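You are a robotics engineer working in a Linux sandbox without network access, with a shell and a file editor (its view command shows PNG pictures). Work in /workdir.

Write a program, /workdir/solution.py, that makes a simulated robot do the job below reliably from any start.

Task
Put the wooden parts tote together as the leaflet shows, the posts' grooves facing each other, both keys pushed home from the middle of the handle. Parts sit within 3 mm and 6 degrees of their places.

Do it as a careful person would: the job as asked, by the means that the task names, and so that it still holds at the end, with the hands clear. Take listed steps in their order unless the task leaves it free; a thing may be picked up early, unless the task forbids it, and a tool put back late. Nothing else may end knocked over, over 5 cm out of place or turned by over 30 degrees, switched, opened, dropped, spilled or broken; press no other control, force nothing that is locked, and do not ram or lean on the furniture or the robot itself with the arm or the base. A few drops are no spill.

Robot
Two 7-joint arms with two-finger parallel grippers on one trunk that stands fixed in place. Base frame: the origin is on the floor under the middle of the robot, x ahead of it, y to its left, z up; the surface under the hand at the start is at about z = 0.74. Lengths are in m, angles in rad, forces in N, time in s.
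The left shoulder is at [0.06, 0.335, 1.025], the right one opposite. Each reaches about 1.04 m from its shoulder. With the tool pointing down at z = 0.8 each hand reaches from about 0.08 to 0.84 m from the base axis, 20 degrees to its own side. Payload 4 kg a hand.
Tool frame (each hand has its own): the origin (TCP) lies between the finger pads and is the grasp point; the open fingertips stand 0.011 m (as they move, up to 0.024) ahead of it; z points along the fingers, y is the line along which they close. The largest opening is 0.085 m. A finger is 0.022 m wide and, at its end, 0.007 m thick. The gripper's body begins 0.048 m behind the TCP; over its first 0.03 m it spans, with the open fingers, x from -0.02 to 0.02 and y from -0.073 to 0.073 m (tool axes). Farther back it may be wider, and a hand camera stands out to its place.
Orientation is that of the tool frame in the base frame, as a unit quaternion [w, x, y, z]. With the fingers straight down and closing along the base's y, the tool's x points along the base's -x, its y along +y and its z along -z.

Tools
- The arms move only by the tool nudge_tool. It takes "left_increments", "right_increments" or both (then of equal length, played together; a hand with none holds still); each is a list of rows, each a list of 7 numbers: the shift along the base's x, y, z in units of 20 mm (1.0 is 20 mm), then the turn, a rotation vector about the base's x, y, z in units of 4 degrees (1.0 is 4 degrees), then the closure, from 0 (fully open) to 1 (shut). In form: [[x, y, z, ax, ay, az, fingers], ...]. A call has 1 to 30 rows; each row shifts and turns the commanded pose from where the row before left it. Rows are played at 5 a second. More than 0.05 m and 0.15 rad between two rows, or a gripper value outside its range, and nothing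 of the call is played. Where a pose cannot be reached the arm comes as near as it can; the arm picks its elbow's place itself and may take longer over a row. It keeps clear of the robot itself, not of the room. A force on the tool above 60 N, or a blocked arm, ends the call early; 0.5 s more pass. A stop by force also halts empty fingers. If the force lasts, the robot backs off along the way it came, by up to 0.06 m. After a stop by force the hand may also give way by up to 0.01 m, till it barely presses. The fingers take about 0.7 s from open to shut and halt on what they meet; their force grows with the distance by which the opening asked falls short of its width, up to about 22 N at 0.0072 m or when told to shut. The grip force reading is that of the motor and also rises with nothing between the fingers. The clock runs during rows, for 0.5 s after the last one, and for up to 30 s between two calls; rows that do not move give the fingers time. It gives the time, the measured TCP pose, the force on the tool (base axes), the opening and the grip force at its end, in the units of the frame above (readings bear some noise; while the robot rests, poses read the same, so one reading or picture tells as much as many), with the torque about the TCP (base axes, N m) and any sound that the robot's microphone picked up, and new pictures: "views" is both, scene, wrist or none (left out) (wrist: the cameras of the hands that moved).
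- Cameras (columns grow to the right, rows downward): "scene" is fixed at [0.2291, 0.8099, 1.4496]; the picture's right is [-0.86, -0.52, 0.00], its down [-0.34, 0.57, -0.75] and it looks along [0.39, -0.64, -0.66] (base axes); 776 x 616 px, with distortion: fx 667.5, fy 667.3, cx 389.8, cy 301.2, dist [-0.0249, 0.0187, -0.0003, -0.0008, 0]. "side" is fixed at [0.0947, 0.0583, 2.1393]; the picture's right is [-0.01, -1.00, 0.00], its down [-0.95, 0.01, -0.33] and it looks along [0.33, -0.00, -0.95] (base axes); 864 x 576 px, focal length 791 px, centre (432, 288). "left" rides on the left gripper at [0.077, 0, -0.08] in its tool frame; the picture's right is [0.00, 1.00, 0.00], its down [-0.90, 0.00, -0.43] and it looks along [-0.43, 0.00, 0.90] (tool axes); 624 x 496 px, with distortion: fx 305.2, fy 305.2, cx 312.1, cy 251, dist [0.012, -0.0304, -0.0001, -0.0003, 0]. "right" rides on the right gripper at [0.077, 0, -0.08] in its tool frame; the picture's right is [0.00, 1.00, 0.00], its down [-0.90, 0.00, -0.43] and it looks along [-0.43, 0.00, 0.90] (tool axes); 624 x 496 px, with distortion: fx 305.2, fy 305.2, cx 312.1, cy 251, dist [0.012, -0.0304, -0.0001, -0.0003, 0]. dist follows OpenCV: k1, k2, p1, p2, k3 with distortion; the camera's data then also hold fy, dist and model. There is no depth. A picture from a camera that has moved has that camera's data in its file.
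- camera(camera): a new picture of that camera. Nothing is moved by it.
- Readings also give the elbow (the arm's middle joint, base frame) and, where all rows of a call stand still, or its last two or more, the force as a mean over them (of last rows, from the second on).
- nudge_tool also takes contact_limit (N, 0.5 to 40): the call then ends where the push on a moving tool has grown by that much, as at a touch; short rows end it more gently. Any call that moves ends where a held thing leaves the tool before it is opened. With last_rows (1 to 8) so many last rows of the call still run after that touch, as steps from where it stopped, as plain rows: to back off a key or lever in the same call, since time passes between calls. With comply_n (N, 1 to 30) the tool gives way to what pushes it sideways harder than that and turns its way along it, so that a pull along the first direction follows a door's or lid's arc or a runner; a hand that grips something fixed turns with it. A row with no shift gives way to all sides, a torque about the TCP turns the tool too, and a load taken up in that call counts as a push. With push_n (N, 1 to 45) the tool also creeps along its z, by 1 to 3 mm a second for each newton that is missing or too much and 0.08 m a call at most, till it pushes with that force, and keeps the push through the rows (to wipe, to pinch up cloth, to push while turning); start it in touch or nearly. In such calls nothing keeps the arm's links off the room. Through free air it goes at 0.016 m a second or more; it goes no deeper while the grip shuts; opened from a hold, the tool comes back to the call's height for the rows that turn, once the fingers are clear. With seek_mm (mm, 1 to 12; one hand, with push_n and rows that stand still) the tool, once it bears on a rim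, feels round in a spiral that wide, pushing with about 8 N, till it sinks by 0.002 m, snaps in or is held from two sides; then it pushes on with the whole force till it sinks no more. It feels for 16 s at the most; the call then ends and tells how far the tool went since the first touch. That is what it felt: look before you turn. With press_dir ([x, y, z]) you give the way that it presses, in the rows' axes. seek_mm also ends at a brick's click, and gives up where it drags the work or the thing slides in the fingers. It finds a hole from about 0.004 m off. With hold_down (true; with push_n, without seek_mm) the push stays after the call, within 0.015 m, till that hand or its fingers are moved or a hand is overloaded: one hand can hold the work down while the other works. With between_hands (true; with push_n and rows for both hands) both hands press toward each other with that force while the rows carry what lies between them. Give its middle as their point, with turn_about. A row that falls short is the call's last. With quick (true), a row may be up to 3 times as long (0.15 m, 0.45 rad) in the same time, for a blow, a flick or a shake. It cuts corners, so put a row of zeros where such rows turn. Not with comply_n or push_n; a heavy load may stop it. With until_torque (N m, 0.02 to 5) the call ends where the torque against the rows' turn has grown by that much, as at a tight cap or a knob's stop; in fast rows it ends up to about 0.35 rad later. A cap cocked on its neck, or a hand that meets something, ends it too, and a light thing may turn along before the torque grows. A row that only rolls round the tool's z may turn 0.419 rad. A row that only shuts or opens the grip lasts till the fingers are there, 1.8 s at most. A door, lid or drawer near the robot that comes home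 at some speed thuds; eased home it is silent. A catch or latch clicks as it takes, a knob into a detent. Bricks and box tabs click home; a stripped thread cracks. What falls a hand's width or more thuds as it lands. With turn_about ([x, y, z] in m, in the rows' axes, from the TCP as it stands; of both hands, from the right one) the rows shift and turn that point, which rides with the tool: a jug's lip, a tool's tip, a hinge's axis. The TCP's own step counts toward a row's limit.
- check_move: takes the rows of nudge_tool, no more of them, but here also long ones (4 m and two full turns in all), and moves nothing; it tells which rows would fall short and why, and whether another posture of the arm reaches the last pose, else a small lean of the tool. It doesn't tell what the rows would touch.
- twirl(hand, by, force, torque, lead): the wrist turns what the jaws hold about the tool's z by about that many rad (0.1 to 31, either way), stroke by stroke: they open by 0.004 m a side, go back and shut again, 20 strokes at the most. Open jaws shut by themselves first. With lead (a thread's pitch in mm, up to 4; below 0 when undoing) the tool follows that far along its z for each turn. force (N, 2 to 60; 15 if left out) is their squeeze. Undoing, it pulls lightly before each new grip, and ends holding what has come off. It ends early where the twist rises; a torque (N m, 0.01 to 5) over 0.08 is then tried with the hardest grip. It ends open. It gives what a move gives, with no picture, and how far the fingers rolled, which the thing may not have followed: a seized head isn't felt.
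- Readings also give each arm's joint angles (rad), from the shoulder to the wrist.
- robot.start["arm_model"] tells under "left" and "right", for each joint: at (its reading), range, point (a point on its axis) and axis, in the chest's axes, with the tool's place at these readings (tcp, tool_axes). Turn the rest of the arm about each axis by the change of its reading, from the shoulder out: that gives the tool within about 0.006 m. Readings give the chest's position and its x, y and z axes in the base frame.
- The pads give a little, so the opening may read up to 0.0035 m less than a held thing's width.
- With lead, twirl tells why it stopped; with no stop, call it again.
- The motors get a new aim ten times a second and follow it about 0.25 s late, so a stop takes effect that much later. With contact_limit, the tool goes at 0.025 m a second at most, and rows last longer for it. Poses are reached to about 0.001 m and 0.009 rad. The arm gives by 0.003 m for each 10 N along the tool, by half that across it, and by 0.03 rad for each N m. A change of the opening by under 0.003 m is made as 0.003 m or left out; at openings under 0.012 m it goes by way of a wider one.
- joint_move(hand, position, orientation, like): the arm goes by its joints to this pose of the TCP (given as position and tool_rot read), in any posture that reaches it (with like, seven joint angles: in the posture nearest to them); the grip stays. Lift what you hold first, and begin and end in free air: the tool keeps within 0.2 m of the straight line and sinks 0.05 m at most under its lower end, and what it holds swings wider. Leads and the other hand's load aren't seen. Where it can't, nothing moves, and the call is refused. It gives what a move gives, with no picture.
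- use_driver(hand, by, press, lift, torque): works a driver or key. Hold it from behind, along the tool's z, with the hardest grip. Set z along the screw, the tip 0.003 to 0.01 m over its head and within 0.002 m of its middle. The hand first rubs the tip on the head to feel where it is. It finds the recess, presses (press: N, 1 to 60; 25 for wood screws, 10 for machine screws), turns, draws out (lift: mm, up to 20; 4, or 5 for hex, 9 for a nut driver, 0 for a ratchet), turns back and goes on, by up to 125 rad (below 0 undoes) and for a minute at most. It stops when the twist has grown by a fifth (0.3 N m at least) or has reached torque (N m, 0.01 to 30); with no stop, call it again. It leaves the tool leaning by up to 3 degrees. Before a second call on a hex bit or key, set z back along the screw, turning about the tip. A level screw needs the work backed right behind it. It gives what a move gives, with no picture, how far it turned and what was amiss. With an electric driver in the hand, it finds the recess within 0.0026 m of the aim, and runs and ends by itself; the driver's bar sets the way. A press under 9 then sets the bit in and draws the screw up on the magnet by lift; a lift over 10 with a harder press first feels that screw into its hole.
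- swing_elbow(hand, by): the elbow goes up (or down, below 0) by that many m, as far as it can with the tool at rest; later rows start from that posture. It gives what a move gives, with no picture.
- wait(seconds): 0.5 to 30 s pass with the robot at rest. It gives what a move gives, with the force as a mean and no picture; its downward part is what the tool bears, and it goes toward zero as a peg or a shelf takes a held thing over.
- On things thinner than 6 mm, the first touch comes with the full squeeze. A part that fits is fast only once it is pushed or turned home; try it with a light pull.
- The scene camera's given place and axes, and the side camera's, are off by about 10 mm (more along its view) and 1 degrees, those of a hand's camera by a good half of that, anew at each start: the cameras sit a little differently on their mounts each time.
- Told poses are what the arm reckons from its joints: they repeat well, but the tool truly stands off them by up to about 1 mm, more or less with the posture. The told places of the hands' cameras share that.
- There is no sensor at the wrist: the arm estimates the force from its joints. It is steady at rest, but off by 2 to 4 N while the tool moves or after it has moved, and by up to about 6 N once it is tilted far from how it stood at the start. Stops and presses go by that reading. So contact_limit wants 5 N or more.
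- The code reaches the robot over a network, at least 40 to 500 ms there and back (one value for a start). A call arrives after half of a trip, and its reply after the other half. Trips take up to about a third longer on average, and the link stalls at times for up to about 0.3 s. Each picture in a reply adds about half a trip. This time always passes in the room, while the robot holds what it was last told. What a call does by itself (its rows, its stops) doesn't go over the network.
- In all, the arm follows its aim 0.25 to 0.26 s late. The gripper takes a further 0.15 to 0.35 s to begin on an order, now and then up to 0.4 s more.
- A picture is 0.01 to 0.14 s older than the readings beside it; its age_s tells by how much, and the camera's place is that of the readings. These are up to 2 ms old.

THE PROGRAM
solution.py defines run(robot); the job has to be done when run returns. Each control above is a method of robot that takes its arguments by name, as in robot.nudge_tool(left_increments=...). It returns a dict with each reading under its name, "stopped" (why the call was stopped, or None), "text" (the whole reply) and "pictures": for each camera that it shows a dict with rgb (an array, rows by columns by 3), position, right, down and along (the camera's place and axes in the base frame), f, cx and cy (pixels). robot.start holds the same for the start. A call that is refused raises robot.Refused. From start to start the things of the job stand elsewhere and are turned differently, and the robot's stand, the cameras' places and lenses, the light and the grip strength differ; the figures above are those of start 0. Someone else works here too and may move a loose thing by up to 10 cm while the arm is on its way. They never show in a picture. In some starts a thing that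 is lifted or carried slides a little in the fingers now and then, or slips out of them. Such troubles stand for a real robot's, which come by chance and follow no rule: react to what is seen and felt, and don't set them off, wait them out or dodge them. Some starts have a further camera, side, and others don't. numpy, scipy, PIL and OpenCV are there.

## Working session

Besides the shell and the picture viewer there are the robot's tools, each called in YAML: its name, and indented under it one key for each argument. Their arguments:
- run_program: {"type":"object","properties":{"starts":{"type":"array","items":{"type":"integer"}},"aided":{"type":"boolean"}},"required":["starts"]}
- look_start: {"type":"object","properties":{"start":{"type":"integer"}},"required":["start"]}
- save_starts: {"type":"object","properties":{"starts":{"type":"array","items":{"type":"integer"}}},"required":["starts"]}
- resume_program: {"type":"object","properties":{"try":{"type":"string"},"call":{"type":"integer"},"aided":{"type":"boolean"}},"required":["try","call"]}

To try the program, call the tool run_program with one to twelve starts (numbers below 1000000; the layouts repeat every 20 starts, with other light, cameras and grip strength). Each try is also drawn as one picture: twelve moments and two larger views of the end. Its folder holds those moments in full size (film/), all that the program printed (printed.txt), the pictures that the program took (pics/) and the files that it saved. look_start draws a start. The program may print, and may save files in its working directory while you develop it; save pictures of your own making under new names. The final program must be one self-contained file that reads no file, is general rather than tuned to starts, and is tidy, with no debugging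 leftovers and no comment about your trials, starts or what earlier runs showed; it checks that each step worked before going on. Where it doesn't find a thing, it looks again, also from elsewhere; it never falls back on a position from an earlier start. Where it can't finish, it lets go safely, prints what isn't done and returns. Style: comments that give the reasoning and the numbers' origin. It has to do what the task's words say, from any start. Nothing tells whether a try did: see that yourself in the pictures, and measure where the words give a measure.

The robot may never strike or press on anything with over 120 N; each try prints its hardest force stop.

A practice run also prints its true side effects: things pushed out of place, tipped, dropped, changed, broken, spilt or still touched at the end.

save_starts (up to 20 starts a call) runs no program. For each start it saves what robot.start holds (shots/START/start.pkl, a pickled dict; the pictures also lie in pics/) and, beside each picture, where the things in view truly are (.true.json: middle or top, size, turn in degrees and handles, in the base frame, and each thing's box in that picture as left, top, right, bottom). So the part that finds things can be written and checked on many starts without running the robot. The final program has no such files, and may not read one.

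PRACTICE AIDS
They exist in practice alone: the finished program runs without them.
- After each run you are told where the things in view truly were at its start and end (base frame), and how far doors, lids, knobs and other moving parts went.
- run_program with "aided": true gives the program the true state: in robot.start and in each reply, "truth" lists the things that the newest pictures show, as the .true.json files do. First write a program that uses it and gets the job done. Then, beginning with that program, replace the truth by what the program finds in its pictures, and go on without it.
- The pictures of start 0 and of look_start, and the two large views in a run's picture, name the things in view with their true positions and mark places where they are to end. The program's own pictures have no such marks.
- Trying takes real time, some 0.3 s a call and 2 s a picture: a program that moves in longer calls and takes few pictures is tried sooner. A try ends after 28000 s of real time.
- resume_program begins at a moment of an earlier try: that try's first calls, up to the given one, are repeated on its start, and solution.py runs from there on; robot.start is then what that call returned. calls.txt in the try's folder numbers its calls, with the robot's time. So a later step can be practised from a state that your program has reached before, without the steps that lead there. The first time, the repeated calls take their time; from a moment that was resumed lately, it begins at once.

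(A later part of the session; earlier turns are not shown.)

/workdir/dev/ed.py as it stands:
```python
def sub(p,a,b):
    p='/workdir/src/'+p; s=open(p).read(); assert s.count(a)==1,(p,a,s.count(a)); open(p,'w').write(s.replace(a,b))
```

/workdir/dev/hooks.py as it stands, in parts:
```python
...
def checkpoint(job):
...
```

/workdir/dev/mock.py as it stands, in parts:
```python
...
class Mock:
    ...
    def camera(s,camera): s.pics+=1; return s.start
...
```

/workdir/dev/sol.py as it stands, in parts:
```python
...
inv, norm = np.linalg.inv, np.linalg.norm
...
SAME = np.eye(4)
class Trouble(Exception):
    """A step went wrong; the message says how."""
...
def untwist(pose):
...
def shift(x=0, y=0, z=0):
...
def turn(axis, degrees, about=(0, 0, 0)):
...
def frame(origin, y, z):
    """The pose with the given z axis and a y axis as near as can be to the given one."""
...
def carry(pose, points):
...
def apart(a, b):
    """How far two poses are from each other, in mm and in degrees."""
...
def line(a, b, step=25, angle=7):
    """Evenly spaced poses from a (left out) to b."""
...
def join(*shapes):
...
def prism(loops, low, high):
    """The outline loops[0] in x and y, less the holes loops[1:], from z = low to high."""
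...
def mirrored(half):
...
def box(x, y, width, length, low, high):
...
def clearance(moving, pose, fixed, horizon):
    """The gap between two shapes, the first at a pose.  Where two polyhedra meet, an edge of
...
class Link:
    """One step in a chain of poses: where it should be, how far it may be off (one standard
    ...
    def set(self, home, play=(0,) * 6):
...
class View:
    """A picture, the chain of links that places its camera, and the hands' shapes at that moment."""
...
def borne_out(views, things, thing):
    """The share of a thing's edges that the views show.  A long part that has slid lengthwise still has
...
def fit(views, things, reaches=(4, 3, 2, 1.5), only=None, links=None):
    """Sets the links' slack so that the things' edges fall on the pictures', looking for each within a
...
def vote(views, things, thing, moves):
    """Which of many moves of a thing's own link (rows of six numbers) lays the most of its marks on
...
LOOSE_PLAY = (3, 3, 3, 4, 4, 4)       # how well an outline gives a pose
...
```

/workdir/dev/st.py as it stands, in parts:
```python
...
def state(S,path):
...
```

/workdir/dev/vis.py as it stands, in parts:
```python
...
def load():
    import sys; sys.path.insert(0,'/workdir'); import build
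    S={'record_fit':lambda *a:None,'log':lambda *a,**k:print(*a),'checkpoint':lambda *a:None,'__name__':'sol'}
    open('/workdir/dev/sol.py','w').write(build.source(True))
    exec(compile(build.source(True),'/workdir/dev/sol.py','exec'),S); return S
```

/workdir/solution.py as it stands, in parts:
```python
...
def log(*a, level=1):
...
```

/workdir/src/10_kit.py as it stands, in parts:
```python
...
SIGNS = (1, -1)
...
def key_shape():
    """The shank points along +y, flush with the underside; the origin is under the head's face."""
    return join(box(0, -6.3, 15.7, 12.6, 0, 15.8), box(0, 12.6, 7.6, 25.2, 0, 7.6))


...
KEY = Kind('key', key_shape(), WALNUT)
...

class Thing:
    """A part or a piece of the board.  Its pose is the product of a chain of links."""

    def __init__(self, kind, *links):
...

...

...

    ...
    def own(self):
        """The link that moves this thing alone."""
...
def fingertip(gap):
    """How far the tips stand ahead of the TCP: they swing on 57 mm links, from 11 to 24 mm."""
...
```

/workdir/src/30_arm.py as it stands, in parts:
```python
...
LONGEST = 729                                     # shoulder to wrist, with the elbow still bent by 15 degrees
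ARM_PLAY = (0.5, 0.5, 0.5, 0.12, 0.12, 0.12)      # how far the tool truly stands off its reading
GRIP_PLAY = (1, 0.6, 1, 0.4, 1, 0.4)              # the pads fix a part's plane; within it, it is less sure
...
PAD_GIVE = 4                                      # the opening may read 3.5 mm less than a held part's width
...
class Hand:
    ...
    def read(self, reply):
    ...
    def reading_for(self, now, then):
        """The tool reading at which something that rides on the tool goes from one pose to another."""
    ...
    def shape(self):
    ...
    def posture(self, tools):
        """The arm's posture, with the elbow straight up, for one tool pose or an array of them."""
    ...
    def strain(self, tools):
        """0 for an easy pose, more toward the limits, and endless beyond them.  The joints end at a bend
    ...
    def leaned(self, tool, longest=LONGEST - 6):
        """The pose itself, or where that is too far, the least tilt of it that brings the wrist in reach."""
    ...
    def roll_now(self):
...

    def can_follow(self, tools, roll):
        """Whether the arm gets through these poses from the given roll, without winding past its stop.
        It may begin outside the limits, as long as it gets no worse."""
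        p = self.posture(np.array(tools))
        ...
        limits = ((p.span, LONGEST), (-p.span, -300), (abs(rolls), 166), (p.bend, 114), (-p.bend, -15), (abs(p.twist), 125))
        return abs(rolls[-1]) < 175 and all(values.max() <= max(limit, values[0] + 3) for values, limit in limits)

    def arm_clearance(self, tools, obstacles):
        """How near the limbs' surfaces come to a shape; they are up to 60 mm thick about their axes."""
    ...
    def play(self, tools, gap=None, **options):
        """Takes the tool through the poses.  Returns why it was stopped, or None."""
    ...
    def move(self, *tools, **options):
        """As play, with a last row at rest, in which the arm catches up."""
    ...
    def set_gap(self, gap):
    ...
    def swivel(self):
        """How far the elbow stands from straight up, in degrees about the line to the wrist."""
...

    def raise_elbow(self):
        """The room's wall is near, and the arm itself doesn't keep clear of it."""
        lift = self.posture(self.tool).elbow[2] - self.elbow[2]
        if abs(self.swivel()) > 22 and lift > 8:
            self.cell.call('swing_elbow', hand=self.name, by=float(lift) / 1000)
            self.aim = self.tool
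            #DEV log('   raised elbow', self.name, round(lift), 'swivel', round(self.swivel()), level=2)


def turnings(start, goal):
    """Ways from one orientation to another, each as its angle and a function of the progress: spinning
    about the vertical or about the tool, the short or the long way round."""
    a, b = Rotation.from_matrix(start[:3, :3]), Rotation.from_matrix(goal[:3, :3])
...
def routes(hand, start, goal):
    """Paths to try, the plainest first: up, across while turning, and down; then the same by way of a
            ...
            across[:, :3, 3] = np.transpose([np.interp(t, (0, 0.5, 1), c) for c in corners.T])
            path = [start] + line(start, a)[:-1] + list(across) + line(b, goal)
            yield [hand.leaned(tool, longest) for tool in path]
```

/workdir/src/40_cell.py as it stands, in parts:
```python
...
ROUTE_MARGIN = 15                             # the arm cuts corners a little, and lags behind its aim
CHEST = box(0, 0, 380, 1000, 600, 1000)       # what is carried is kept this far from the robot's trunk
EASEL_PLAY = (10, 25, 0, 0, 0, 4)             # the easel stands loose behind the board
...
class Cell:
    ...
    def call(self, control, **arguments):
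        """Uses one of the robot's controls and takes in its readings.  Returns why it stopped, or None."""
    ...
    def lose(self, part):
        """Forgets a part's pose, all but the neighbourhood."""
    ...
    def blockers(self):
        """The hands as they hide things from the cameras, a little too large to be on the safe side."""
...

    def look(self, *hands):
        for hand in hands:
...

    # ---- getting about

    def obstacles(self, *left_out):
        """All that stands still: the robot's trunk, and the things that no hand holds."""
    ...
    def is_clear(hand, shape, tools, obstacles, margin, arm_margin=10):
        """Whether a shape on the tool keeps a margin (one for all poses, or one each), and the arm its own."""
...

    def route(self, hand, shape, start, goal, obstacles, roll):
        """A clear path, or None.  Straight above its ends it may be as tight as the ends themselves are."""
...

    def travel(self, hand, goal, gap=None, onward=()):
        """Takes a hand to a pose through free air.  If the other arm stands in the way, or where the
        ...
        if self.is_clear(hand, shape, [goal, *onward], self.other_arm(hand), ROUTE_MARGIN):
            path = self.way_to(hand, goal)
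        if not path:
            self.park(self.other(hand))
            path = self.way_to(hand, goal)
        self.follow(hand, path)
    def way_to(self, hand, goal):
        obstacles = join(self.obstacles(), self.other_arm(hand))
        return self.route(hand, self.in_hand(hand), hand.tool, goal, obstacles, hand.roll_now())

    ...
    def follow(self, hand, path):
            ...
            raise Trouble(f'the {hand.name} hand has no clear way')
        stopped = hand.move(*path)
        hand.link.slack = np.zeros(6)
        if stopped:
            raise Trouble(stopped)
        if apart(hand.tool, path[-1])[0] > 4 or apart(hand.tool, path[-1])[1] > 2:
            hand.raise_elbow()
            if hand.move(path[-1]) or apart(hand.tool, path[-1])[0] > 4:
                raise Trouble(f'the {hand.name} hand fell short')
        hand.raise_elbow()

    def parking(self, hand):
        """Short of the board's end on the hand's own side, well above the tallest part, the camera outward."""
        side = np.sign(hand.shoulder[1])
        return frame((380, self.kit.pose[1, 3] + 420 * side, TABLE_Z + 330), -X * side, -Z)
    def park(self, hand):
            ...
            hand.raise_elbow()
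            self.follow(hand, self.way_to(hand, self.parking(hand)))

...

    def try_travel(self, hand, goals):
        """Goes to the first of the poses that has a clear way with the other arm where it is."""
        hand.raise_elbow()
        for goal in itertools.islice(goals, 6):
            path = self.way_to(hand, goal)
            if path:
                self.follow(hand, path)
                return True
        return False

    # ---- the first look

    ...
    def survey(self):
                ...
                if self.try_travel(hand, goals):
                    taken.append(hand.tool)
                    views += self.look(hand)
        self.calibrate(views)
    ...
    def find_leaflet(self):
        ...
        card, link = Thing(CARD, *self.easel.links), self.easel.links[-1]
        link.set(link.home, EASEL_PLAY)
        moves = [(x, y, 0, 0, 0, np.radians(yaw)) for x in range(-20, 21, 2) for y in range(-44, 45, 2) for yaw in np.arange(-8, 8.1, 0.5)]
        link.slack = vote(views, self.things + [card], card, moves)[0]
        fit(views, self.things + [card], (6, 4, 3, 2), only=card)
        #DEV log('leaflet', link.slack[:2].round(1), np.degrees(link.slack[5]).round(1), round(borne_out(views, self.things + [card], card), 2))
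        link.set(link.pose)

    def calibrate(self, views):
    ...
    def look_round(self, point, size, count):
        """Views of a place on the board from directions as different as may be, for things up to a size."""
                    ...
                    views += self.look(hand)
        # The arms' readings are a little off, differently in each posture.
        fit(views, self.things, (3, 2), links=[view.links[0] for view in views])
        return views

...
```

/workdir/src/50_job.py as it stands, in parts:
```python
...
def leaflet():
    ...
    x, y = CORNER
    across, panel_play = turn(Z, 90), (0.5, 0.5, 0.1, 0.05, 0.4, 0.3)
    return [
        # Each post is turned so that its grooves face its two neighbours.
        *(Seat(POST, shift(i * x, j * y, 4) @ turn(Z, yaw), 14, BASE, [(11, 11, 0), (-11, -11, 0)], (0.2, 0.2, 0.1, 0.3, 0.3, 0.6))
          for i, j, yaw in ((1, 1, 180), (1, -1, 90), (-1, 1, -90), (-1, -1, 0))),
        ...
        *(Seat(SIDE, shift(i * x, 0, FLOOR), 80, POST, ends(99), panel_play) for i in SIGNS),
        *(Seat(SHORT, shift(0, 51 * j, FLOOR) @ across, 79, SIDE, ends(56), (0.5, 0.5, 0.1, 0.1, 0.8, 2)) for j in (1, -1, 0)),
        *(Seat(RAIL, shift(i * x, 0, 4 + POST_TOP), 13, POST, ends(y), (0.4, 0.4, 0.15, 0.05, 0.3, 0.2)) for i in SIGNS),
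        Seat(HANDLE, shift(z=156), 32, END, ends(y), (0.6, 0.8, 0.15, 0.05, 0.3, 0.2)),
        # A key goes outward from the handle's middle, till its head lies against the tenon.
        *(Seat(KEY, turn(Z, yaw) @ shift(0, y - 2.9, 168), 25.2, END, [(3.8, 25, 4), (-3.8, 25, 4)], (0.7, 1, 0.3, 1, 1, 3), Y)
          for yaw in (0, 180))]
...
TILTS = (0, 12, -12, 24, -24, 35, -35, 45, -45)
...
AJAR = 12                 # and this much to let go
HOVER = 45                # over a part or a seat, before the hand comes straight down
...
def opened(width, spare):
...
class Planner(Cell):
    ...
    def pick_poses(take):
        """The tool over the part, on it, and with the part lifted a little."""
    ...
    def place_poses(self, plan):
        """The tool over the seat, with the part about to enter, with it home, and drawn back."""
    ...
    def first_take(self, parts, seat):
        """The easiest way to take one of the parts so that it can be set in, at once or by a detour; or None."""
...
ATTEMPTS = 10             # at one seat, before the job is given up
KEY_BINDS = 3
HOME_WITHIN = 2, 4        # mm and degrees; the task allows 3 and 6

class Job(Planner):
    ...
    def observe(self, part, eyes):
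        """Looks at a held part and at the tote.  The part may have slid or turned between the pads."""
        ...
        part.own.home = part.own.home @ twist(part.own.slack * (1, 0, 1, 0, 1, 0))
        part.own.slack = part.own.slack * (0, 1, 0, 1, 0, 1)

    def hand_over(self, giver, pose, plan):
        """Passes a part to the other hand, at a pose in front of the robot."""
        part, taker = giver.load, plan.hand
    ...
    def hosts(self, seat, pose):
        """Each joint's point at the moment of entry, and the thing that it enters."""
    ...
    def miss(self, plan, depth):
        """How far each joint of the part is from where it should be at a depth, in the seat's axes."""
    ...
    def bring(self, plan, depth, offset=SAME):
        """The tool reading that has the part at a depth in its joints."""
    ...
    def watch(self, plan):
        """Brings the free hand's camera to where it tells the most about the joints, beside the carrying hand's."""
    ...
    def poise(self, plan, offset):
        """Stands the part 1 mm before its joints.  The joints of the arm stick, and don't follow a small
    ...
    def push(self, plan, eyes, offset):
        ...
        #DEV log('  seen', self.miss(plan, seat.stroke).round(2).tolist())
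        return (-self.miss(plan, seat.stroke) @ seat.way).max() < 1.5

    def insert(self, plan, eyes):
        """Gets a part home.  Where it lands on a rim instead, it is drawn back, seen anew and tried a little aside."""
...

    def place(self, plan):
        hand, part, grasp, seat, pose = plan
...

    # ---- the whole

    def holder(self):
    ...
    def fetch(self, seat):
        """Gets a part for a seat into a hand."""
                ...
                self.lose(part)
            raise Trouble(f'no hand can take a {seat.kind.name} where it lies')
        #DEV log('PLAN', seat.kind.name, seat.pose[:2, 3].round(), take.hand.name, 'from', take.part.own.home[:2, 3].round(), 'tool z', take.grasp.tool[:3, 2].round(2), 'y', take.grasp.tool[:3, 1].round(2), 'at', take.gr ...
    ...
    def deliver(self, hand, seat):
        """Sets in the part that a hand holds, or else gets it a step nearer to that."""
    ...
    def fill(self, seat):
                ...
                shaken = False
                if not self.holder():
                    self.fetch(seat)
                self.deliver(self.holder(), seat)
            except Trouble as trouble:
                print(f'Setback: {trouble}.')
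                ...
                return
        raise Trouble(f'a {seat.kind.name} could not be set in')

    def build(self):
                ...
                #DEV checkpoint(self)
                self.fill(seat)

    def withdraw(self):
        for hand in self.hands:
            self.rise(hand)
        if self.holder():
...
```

View /workdir/v/a.png

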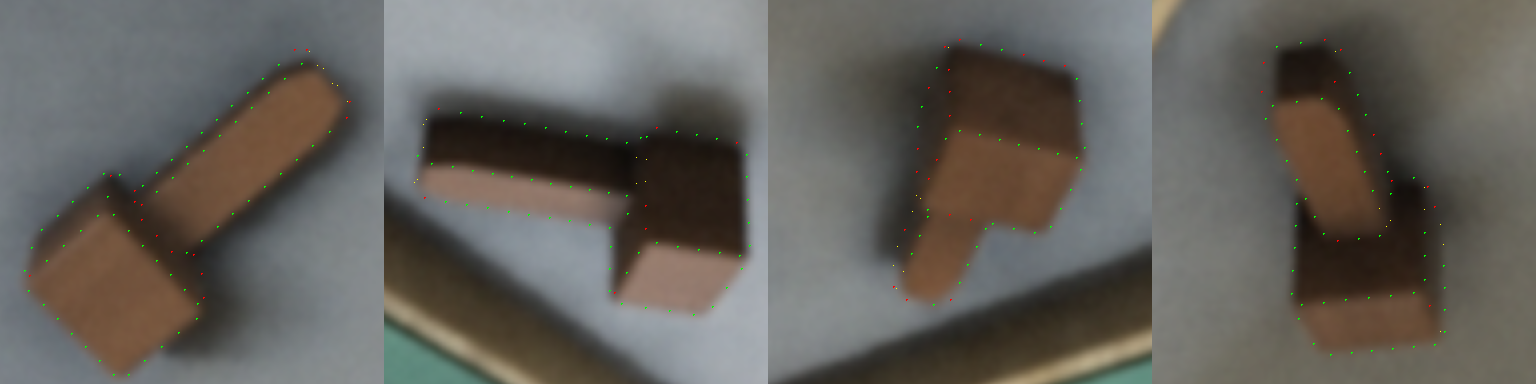

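```bash
cd /workdir && cat > /tmp/e2.py <<'EOF'
import sys,re; sys.path.insert(0,'/workdir/dev')
from ed import sub
def between(p,a,b,new):
    p='/workdir/src/'+p; s=open(p).read(); assert s.count(a)==1,(a,s.count(a)); i=s.index(a); j=s.index(b,i); open(p,'w').write(s[:i]+new+s[j:])
# key shape
sub('10_kit.py',"    return join(box(0, -6.3, 15.7, 12.6, 0, 15.8), box(0, 12.6, 7.6, 25.2, 0, 7.6))",
 "    return join(box(0, -6.3, 15.7, 12.6, 0, 15.8), prism([mirrored([(3.8, 0), (3.8, 21), (2.6, 25.2)])], 0, 7.6))")
# arms
sub('30_arm.py',"ARM_PLAY = (0.5, 0.5, 0.5, 0.12, 0.12, 0.12)      #","ARM_PLAY = (1, 1, 1, 0.2, 0.2, 0.2)               #")
between('30_arm.py','    def raise_elbow(self):','\n\ndef turnings','''    def raise_elbow(self):
        """The elbow drifts aside as the tool turns: outward it would meet the room's wall, inward the trunk."""
        lift = self.posture(self.tool).elbow[2] - self.elbow[2]
        if abs(self.swivel()) > 18 and lift > 6:
            #DEV before = self.swivel()
            self.cell.call('swing_elbow', hand=self.name, by=float(lift + 15) / 1000)
            self.aim = self.tool
            #DEV log('   raised elbow', self.name, round(lift), 'swivel', round(before), round(self.swivel()), level=2)
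''')
s=open('/workdir/src/30_arm.py').read()
s+='''

def grown_route(hand, start, goal, free):
    """A path for when no plain one will do, or None.  From either end grows a tree of straight moves that `free`
    allows: by turns, one reaches out for an easy pose taken at random, and the other for where that one got to."""
    random = np.random.default_rng(0)
    low, high = np.sort([start[:3, 3], goal[:3, 3]], 0) + [(-200, -200, 0), (200, 200, 250)]
    trees = [[start]], [[goal]]

    def reach(tree, aim):
        path = min(tree, key=lambda path: np.dot(apart(path[-1], aim), (1, 3)))
        for tool in line(path[-1], aim):
            if not free([path[-1], tool]):
                return path, False
            path = path + [tool]
            tree.append(path)
        return path, True

    aims = [shift(z=60) @ start, shift(z=60) @ goal] + [
        frame(random.uniform(low, high), random.normal(size=3), random.normal(size=3) * 0.4 - Z) for _ in range(400)]
    for k, aim in enumerate(aims):
        if k < 2 or hand.strain(aim) < 1:
            one, _ = reach(trees[k % 2], aim)
            other, met = reach(trees[1 - k % 2], one[-1])
            if met:
                return (one + other[-2::-1])[::1 - 2 * (k % 2)]
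    return None
'''
open('/workdir/src/30_arm.py','w').write(s)
sub('30_arm.py',"        return abs(rolls[-1]) < 175 and all(values.max() <= max(limit, values[0] + 3) for values, limit in limits)",
 "        return abs(rolls[-1]) < 175 and all(values.max() <= max(limit, values[0] + leeway) for values, limit in limits)")
sub('30_arm.py',"    def can_follow(self, tools, roll):","    def can_follow(self, tools, roll, leeway):")
sub('30_arm.py',"It may begin outside the limits, as long as it gets no worse.","It may begin outside the limits, as long as it gets no worse than by a leeway.")
between('40_cell.py','    def route(self, hand, shape','    def travel(','''    def route(self, hand, shape, start, goal, obstacles, roll, insist=False):
        """A clear path, or None.  Straight above its ends it may be as tight as the ends themselves are."""
        tight = [clearance(shape, end, obstacles, ROUTE_MARGIN + 2) - 2 for end in (start, goal)]
        arm_margin = min(10, hand.arm_clearance([start, goal], obstacles) - 5)

        def margin(tool):
            return max(min(ROUTE_MARGIN, *(least + 0.2 * norm((tool - end)[:2, 3]) + 20 * norm((tool - end)[:3, :3])
                                           for least, end in zip(tight, (start, goal)))), 0.2)

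        def free(path):
            if not hand.can_follow(path, *((roll, 3) if path[0] is start else (hand.posture(path[0]).roll, 0))):
                return False
            tools = [tool for a, b in zip(path, path[1:]) for tool in line(a, b, 15, 4)]
            return self.is_clear(hand, shape, tools, obstacles, [margin(tool) for tool in tools], arm_margin)

        path = next(filter(free, routes(hand, start, goal)), None) or insist and grown_route(hand, start, goal, free)
        return path[1:] if path else None

''')
sub('30_arm.py',"            path = [start] + line(start, a)[:-1] + list(across) + line(b, goal)\n            yield [hand.leaned(tool, longest) for tool in path]",
 "            yield [start] + [hand.leaned(tool, longest) for tool in line(start, a)[:-1] + list(across) + line(b, goal)]")
sub('40_cell.py',"            path = self.way_to(hand, goal)\n        self.follow(hand, path)\n\n    def way_to(self, hand, goal):",
 "            path = self.way_to(hand, goal, True)\n        self.follow(hand, path)\n\n    def way_to(self, hand, goal, insist=False):")
sub('40_cell.py',"hand.tool, goal, obstacles, hand.roll_now())","hand.tool, goal, obstacles, hand.roll_now(), insist)")
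sub('40_cell.py',"self.way_to(hand, self.parking(hand)))","self.way_to(hand, self.parking(hand), True))")
between('40_cell.py','        stopped = hand.move(*path)\n','    def parking(','''        hand.link.slack = np.zeros(6)
        for k in range(0, len(path), LEG):
            stopped = hand.move(*path[k:k + LEG]) if k + LEG >= len(path) else hand.play(path[k:k + LEG])
            if stopped:
                raise Trouble(stopped)
            hand.raise_elbow()
            length, degrees = apart(hand.tool, path[k:k + LEG][-1])
            if length > 4 or degrees > 2:
                if hand.move(path[k:k + LEG][-1]) or apart(hand.tool, path[k:k + LEG][-1])[0] > 6:
                    raise Trouble(f'the {hand.name} hand fell short')

''')
sub('40_cell.py',"CHEST = box","LEG = 7                                       # rows of a path between two checks on the elbow\nCHEST = box")
between('40_cell.py','    def try_travel(','    # ---- the first look','''    def try_travel(self, hand, goals):
        """Goes to the first of the poses that has a clear way with the other arm where it is."""
        hand.raise_elbow()
        for goal, insist in [(goal, False) for goal in goals[:6]] + [(goal, True) for goal in goals[:1]]:
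            path = self.way_to(hand, goal, insist)
            if path:
                self.follow(hand, path)
                return True
        return False

''')
# looking
between('40_cell.py','    def look(self, *hands):','    # ---- getting about','''    def shoot(self, hand):
        hand.picture = self.robot.camera(camera=hand.name)['pictures'][hand.name]
        return View(hand.picture, self.blockers(), hand.link, hand.mount)

    def look(self, *hands):
        """New views.  An arm's reading is off by up to 4 px, differently in each posture, so each view is first
        lined up with all that it shows; otherwise a loose part's model would take up the error."""
        views = [self.shoot(hand) for hand in hands]
        for view in views:
            fit([view], self.things, (7, 5, 4, 2), links=view.links[:1])
        return views

''')
sub('40_cell.py',"                    taken.append(hand.tool)\n                    views += self.look(hand)","                    taken.append(hand.tool)\n                    views.append(self.shoot(hand))")
sub('40_cell.py',"""        # The arms' readings are a little off, differently in each posture.
        fit(views, self.things, (3, 2), links=[view.links[0] for view in views])
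""","")
between('40_cell.py','        link.set(link.home, EASEL_PLAY)\n',"        #DEV log('leaflet'",'''        moves = [(x, y, 0, 0, 0, np.radians(yaw)) for x in range(-20, 21, 2) for y in range(-24, 25, 2) for yaw in np.arange(-7, 7.1, 0.5)]
        start, results = link.home, []
        for y in range(-160, 161, 40):
            link.set(start @ shift(y=y), EASEL_PLAY)
            link.slack = vote(views, self.things + [card], card, moves)[0]
            results.append((fit(views, self.things + [card], (6, 4, 3, 2), only=card)[card].found, link.pose))
        link.set(max(results, key=lambda result: result[0])[1])
''')
sub('40_cell.py',"""link.slack[:2].round(1), np.degrees(link.slack[5]).round(1), round(borne_out(views, self.things + [card], card), 2))
        link.set(link.pose)
""","""link.home[:2, 3].round(1), np.degrees(untwist(link.home)[5]).round(1), round(borne_out(views, self.things + [card], card), 2))
""")
# seats
sub('50_job.py',"(0.5, 0.5, 0.1, 0.05, 0.4, 0.3)\n","(0.6, 0.5, 0.1, 0.1, 0.8, 0.3)\n")
sub('50_job.py',"(0.2, 0.2, 0.1, 0.3, 0.3, 0.6))","(0.3, 0.3, 0.1, 0.5, 0.5, 0.6))")
sub('50_job.py',"(0.5, 0.5, 0.1, 0.1, 0.8, 2))","(0.5, 0.5, 0.1, 0.1, 0.8, 1))")
sub('50_job.py',"(0.4, 0.4, 0.15, 0.05, 0.3, 0.2))","(0.8, 0.8, 0.15, 0.1, 0.4, 0.3))")
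sub('50_job.py',"(0.6, 0.8, 0.15, 0.05, 0.3, 0.2))","(0.8, 1.5, 0.2, 0.1, 0.5, 0.3))")
sub('50_job.py',"(0.7, 1, 0.3, 1, 1, 3), Y)","(0.8, 2, 0.6, 1, 1, 2), Y)")
sub('50_job.py',"@ seat.way).max() < 1.5","@ seat.way).max() < 2.2")
between('50_job.py','    def place(self, plan):','    # ---- the whole','''    def find_hosts(self, plan, views):
        """A panel that leans by its own thickness has one edge where its model has the other, and a fit would settle for that."""
        for host in {host for _, host in self.hosts(plan.seat, plan.pose)} - {self.base}:
            leans = np.random.default_rng(0).normal(size=(400, 6)) * 1.3 * host.own.play - host.own.slack
            lean, gain = vote(views, self.things, host, leans)
            #DEV log('   host', host.kind.name, lean[:3].round(1), np.degrees(lean[3:]).round(1), round(gain), level=2)
            if gain > 10:
                host.own.slack = host.own.slack + lean

    def let_go(self, hand, pose, play):
        """Leaves the held part at a pose on the base."""
        part, hand.load = hand.load, None
        part.links = (*self.base.links, Link(pose, play))
        hand.set_gap(hand.width + AJAR)
        hand.move(hand.leaned(shift(z=HOVER + 10) @ hand.tool))

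    def place(self, plan):
        hand, part, _, seat, pose = plan
        above, entry, home, away = self.place_poses(plan)
        self.travel(hand, above, onward=[entry, home, away])
        hand.move(*line(above, entry, 5), contact_limit=10)
        eyes = self.watch(plan)
        self.find_hosts(plan, self.observe(part, eyes))
        if seat.kind is KEY:
            return self.start_key(plan, eyes)
        self.insert(plan, eyes)
        self.let_go(hand, pose, seat.play)
        if not self.sits(part, seat, self.look(*eyes)):
            self.lose(part)
            raise Trouble(f'the {part.kind.name} did not stay in its place')
        part.seat, seat.part = seat, part

    def sits(self, part, seat, views):
        """Whether the views show a part in its seat, once its model is left free to be elsewhere."""
        part.own.play = Link(SAME, LOOSE_PLAY).play
        fit(views, self.things, (6, 5, 4, 3), only=part)
        fit(views, self.things, (2, 1.5))
        share = borne_out(views, self.things, part)
        length, degrees = apart(part.own.home @ shift(*middle_of(part.kind)), part.own.pose @ shift(*middle_of(part.kind)))
        #DEV log('  SITS', part.kind.name, round(share, 2), round(length, 2), round(degrees, 2), part.own.slack[:3].round(2), np.degrees(part.own.slack[3:]).round(2))
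        part.own.play = Link(SAME, seat.play).play
        fit(views, self.things, (2, 1.5))
        return share > 0.45 and length < HOME_WITHIN[0] and degrees < HOME_WITHIN[1]

    # ---- the keys

    def start_key(self, plan, eyes):
        """A key binds once its tapered tip is in the tenon, and from there on drags the loose frame along, either
        way.  So the hand that brought it only starts it, and lets go with the frame upright again."""
        hand, part, _, seat, pose = plan
        hand.move(*line(hand.aim, self.bring(plan, -3), 4), contact_limit=15)
        self.observe(part, eyes)
        self.poise(plan, SAME)
        for depth in (KEY_TIP + 2.5, KEY_TIP):
            hand.move(*line(hand.aim, self.bring(plan, depth), 1), contact_limit=6)
            #DEV log('  key to', depth, self.miss(plan, depth).round(2).tolist(), hand.force)
        seat.started = part
        self.let_go(hand, pose @ shift(y=KEY_TIP - seat.stroke), LOOSE_PLAY)

    def astride(self, seat, gap, stance):
        """The tool with one finger behind a key's tenon and the other a gap away, toward the handle's middle.  The
        tips stay over the shank, 0.7 mm above the top of the tenon's hole.  The stance is a tilt and a side."""
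        tilt, side = stance
        tips = (0, TENON - gap / 2, 10.3 + 3.8 * abs(np.tan(np.radians(tilt))))
        return self.base.pose @ seat.pose @ frame(tips, side * Y, -Z) @ turn(Y, tilt) @ shift(z=-fingertip(gap))

    def press_key(self, seat):
        """Squeezes a started key home between the fingers, so that the push, which would tip the tote, is taken
        by the tenon's back.  The fingers shut toward their middle, so the hand moves along, stroke by stroke."""
        part, shut = seat.started, TENON + KEY_HEAD
        wide, outward = shut + seat.stroke + 12, shift(*6 * (self.base.pose @ seat.pose)[:3, 1])

        def way(stance):
            on = outward @ self.astride(seat, wide, stance)
            return [shift(z=HOVER) @ on, on, self.astride(seat, shut, stance)]

        def cost(hand, stance):
            tools = way(stance)
            clear = self.is_clear(hand, opened(wide, 0), tools, self.obstacles(*self.parts), 5)
            return hand.strain(np.array(tools)).max() + (stance[0] / 20) ** 2 + norm(tools[1][:2, 3] - hand.shoulder[:2]) / 400 + 10 * (not clear)

        hand, stance = min(itertools.product(self.hands, itertools.product(TILTS[:7], SIGNS)), key=lambda choice: cost(*choice))
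        over, on, _ = way(stance)
        #DEV log('PRESS', hand.name, stance, round(cost(hand, stance), 2))
        self.travel(hand, over, wide, [on])
        self.look(hand)
        if hand.move(*line(hand.tool, hand.reading_for(hand.link.pose, on), 5), contact_limit=8):
            hand.move(over)
            raise Trouble('the fingers did not get astride the key')
        gap = shut + seat.stroke - KEY_TIP + 2
        hand.play([hand.reading_for(hand.link.pose, self.astride(seat, gap, stance))] * 3, gap=gap)
        for _ in range(14):
            # The full squeeze takes an opening 7.2 mm under the width; the frame leans 2 mm ahead of each stroke.
            gap = hand.gap
            hand.move(hand.reading_for(hand.link.pose, self.astride(seat, max(gap - 4, shut), stance)))
            hand.set_gap(gap - 9.5)
            #DEV log('  squeezed', round(gap, 1), round(hand.gap, 1), 'grip', _N[2][hand.name + '_finger_force'], hand.force)
            if hand.gap > gap - 0.25 or hand.gap < shut - PAD_GIVE:
                break
        gap = hand.gap
        hand.move(hand.reading_for(hand.link.pose, self.astride(seat, max(gap, shut), stance)))
        hand.set_gap(max(gap, shut) + AJAR)
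        hand.move(hand.leaned(shift(z=HOVER) @ hand.tool))
        if not shut - PAD_GIVE < gap < shut + seat.stroke - 1:
            seat.started = None
            self.lose(part)
            raise Trouble('the key has missed its hole')
        part.own.set(seat.pose @ shift(y=min(shut - gap, 0)), seat.play)
        if gap > shut + 1.2:
            raise Trouble(f'the key is stuck {gap - shut:.0f} mm short of home')
        part.seat, seat.part = seat, part

''')
sub('50_job.py',"KEY_BINDS = 3\nHOME_WITHIN = 2, 4        # mm and degrees; the task allows 3 and 6",
 "HOME_WITHIN = 2.8, 5      # mm and degrees; the task allows 3 and 6\nTENON, KEY_HEAD = 6, 13   # their thicknesses as the fingers read them\nKEY_TIP = 3.5             # how far a key goes in before it binds")
sub('50_job.py',"        part.own.slack = part.own.slack * (0, 1, 0, 1, 0, 1)\n\n    def hand_over","        part.own.slack = part.own.slack * (0, 1, 0, 1, 0, 1)\n        return views\n\n    def hand_over")
sub('50_job.py',"""                if not self.holder():
                    self.fetch(seat)
                self.deliver(self.holder(), seat)
""","""                if not seat.started and not self.holder():
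                    self.fetch(seat)
                if self.holder():
                    self.deliver(self.holder(), seat)
                if seat.started:
                    self.press_key(seat)
""")
sub('50_job.py',"raise Trouble(f'a {seat.kind.name} could not be set in')","raise Trouble(f'the {seat.kind.name} could not be set in')")
sub('50_job.py',"no hand can take a {seat.kind.name} where","no hand can take the {seat.kind.name} where")
sub('50_job.py',"""                self.fill(seat)

""","""                self.fill(seat)
        #DEV checkpoint(self); views = self.look_round(carry(self.base.pose, 120 * Z), 200, 4); fit(views, self.things)
        #DEV for seat in self.seats[5:]: self.sits(seat.part, seat, views)

""")
sub('10_kit.py',"class Thing:",'''def middle_of(kind):
    return (kind.shape.corners.min((0, 1)) + kind.shape.corners.max((0, 1))) / 2


class Thing:''')
EOF
python3 /tmp/e2.py && cat > /tmp/t.py <<'EOF'
import sys,time; sys.path.insert(0,'/workdir/dev')
import vis,st,numpy as np,collections
np.set_printoptions(suppress=True,precision=2,linewidth=150)
S=vis.load(); globals().update({k:v for k,v in S.items() if k[:2]!='__'})
job=st.state(S,'011_start4/state_158.pkl')
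seat=next(s for s in job.seats if not s.part)
take=job.first_take([p for p in job.parts if p.kind.name == seat.kind.name and not p.seat],seat)
h=take.hand; over,on,_=job.pick_poses(take)
t=time.time(); p=job.way_to(h,over,True); print(time.time()-t, p and len(p), apart(p[-1],over), max(apart(a,b) for a,b in zip([h.tool]+p,p)))
job=st.state(S,'011_start13/state_274.pkl')
for h in job.hands:
    t=time.time(); p=job.way_to(h,job.parking(h),True); print(h.name,time.time()-t, p and len(p), h.posture(h.tool)[2:], h.swivel())
EOF
python3 /tmp/t.py; cat dev/mock.py | head -40; cat dev/x_fatal.py
```

```text
0.47995615005493164 40 (np.float64(1.1368683772161603e-13), np.float64(9.437638042217449e-19)) (np.float64(24.941761978024164), np.float64(2.98671901049213))
left 0.016139507293701172 3 (array(487.68), np.float64(0.10519265735320345), np.float64(77.93881542277126), np.float64(108.39306451730418)) 0.414189512726284
right 0.006773948669433594 3 (array(480.9), np.float64(0.06440162700166299), np.float64(78.23434611407608), np.float64(-101.47573315366826)) 2.2236691951268934
"""kinematic-only mock: checks the planner on all layouts"""
import vis,starts,sys,time,numpy as np
from scipy.spatial.transform import Rotation
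S=vis.load(); globals().update({k:v for k,v in S.items() if k[:2]!='__'})
LEVEL=int(sys.argv[1])
S['log']=lambda *a,level=1: print(*a) if (level<=LEVEL or (LEVEL==0 and a[0] in('PLAN','HANDOVER','TROUBLE'))) else None
class Mock:
    class Refused(Exception): pass
    def __init__(s,start): s.start=start; s.r={k:v for k,v in start.items()}; s.rows=0; s.calls=0; s.pics=0
    def upd(s,h,T):
        s.r[h+'_position']=T[:3,3]/1000; x,y,z,w=Rotation.from_matrix(T[:3,:3]).as_quat(); s.r[h+'_tool_rot']=[w,x,y,z]
        s.r[h+'_elbow']=s.hand(h).posture(T).elbow/1000
    def hand(s,h): return s.job.hands[h=='right']
    def nudge_tool(s,**k):
        s.calls+=1
        for h in('left','right'):
            if h+'_increments' in k:
                T=s.hand(h).tool.copy()
                for r in k[h+'_increments']:
                    assert np.linalg.norm(r[:3])<=2.5 and np.linalg.norm(r[3:6])*4<=8.59
                    T[:3,3]+=np.array(r[:3])*20; T[:3,:3]=Rotation.from_rotvec(np.array(r[3:6])*4,degrees=True).as_matrix()@T[:3,:3]; s.rows+=1
                s.upd(h,T); s.r[h+'_finger_gap']=(1-r[6])*.0852 if r[6]<1 else s.width/1000
        return s.r
    def swing_elbow(s,hand,by): s.upd(hand,s.hand(hand).tool); return s.r
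    def camera(s,camera): s.pics+=1; return s.start
S['fit']=lambda views,things,*a,**k:{t:Support(10,10) for t in things}
S['vote']=lambda *a:(np.zeros(6),0)
Cell.calibrate=lambda self,views:print('views',len(views)) if len(views)<8 else None
S['read_grooves']=lambda *a:False
S['borne_out']=lambda *a:1
close0=Job.close_on
def close_on(self,take,tool): self.robot.width=take.grasp.width; return close0(self,take,tool)
Job.close_on=close_on
def search(self,kind):
    k=self.robot.keys.pop(0); c=np.array(k['centre'])*1000
    pose=shift(*c)@turn(Z,k['yaw']-90)@turn(Y,k['tilt'])@shift(0,-6.3,-7.9)
    self.look_round(c-(0,0,8),38,4)
    part=Thing(KEY,self.kit,Link(inv(self.kit.pose)@pose,LOOSE_PLAY)); self.parts.append(part); return part
Job.search=search
if __name__=='__main__':
_fetch = _Job.fetch
def _f(self, seat):
    try: return _fetch(self, seat)
    except Trouble as t:
        if 'was found' in str(t) or 'no hand can take' in str(t):
            log('FATAL', t); checkpoint(self); raise SystemError(str(t))
        raise
_Job.fetch = _f
```

```bash
cd /workdir && sed -i 's/s.r\[h+._finger_gap.\]=(1-r\[6\])\*.0852 if r\[6\]<1 else s.width\/1000/s.r[h+"_finger_gap"]=max((1-r[6])*.0852,.019*any(t.started and not t.part for t in s.job.seats)) if r[6]<1 else s.width\/1000/' dev/mock.py && sed -i "s/^class Mock:/class _D(dict):\n    def __missing__(s,k): return 0\nS['_N']=[0,0,_D()]\nclass Mock:/" dev/mock.py && sed -n 44,70p dev/mock.py; cd dev && timeout 500 python3 mock.py 0 4 2>&1 | tail -12 | cut -c1-200
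```

```text
  for i in map(int,sys.argv[2:]):
    s,k,keys=starts.load(i); m=Mock(s); m.keys=keys; job=m.job=Job(m); job.rough_board=lambda:shift(*k,754); t=time.time()
    for p,y in zip(job.parts,(-90,0,-90,180)): p.own.home=p.own.home@turn(Z,y)
    try: job.build(); job.withdraw(); res='ok'
    except Trouble as e:
        import traceback,pickle; res='FAIL '+str(e)+' '+' '.join(f.name for f in traceback.extract_tb(e.__traceback__))
    print('start',i,k,res,'calls',m.calls,'rows',m.rows,'pics',m.pics,'cpu',round(time.time()-t),flush=True)
PLAN end panel [   0. -105.] right from [ 100. -205.] tool z [ 0.  0. -1.] y [1. 0. 0.] at [  0.   0. 164.]
PLAN side panel [60.  0.] left from [-10. 285.] tool z [ 0.  0. -1.] y [1. 0. 0.] at [ 0.  0. 74.]
PLAN side panel [-60.   0.] left from [ 45. 285.] tool z [ 0.  0. -1.] y [1. 0. 0.] at [ 0.  0. 74.]
PLAN short divider [ 0. 51.] right from [ -30. -205.] tool z [ 0.    0.21 -0.98] y [-1.  0.  0.] at [  0. -38.  67.]
PLAN short divider [  0. -51.] right from [  35. -345.] tool z [ 0.   -0.21 -0.98] y [1. 0. 0.] at [ 0. 38. 67.]
PLAN short divider [0. 0.] right from [  35. -205.] tool z [ 0.  0. -1.] y [-1.  0.  0.] at [ 0. 19. 65.]
PLAN top rail [60.  0.] left from [-80. 285.] tool z [ 0.    0.41 -0.91] y [-1.  0.  0.] at [ 0. -5. 22.]
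PLAN top rail [-60.   0.] left from [-140.  285.] tool z [ 0.    0.41 -0.91] y [-1.  0.  0.] at [ 0. -5. 22.]
PLAN handle [0. 0.] right from [-155.    0.] tool z [ 0.   -0.21 -0.98] y [1. 0. 0.] at [ 0.  2. 21.]
PLAN key [  0. 102.] right from [ -35. -315.] tool z [ 0.   -0.21 -0.98] y [1. 0. 0.] at [  0. -12.  29.]
PLAN key [  -0. -102.] right from [ -42. -381.] tool z [ 0.   -0.21 -0.98] y [1. 0. 0.] at [  0. -12.  29.]
start 4 [465. -30.] ok calls 561 rows 3107 pics 169 cpu 34
```

```bash
cd /workdir && python3 build.py dev extra=dev/x_fatal.py
```

```text
2161 lines
```

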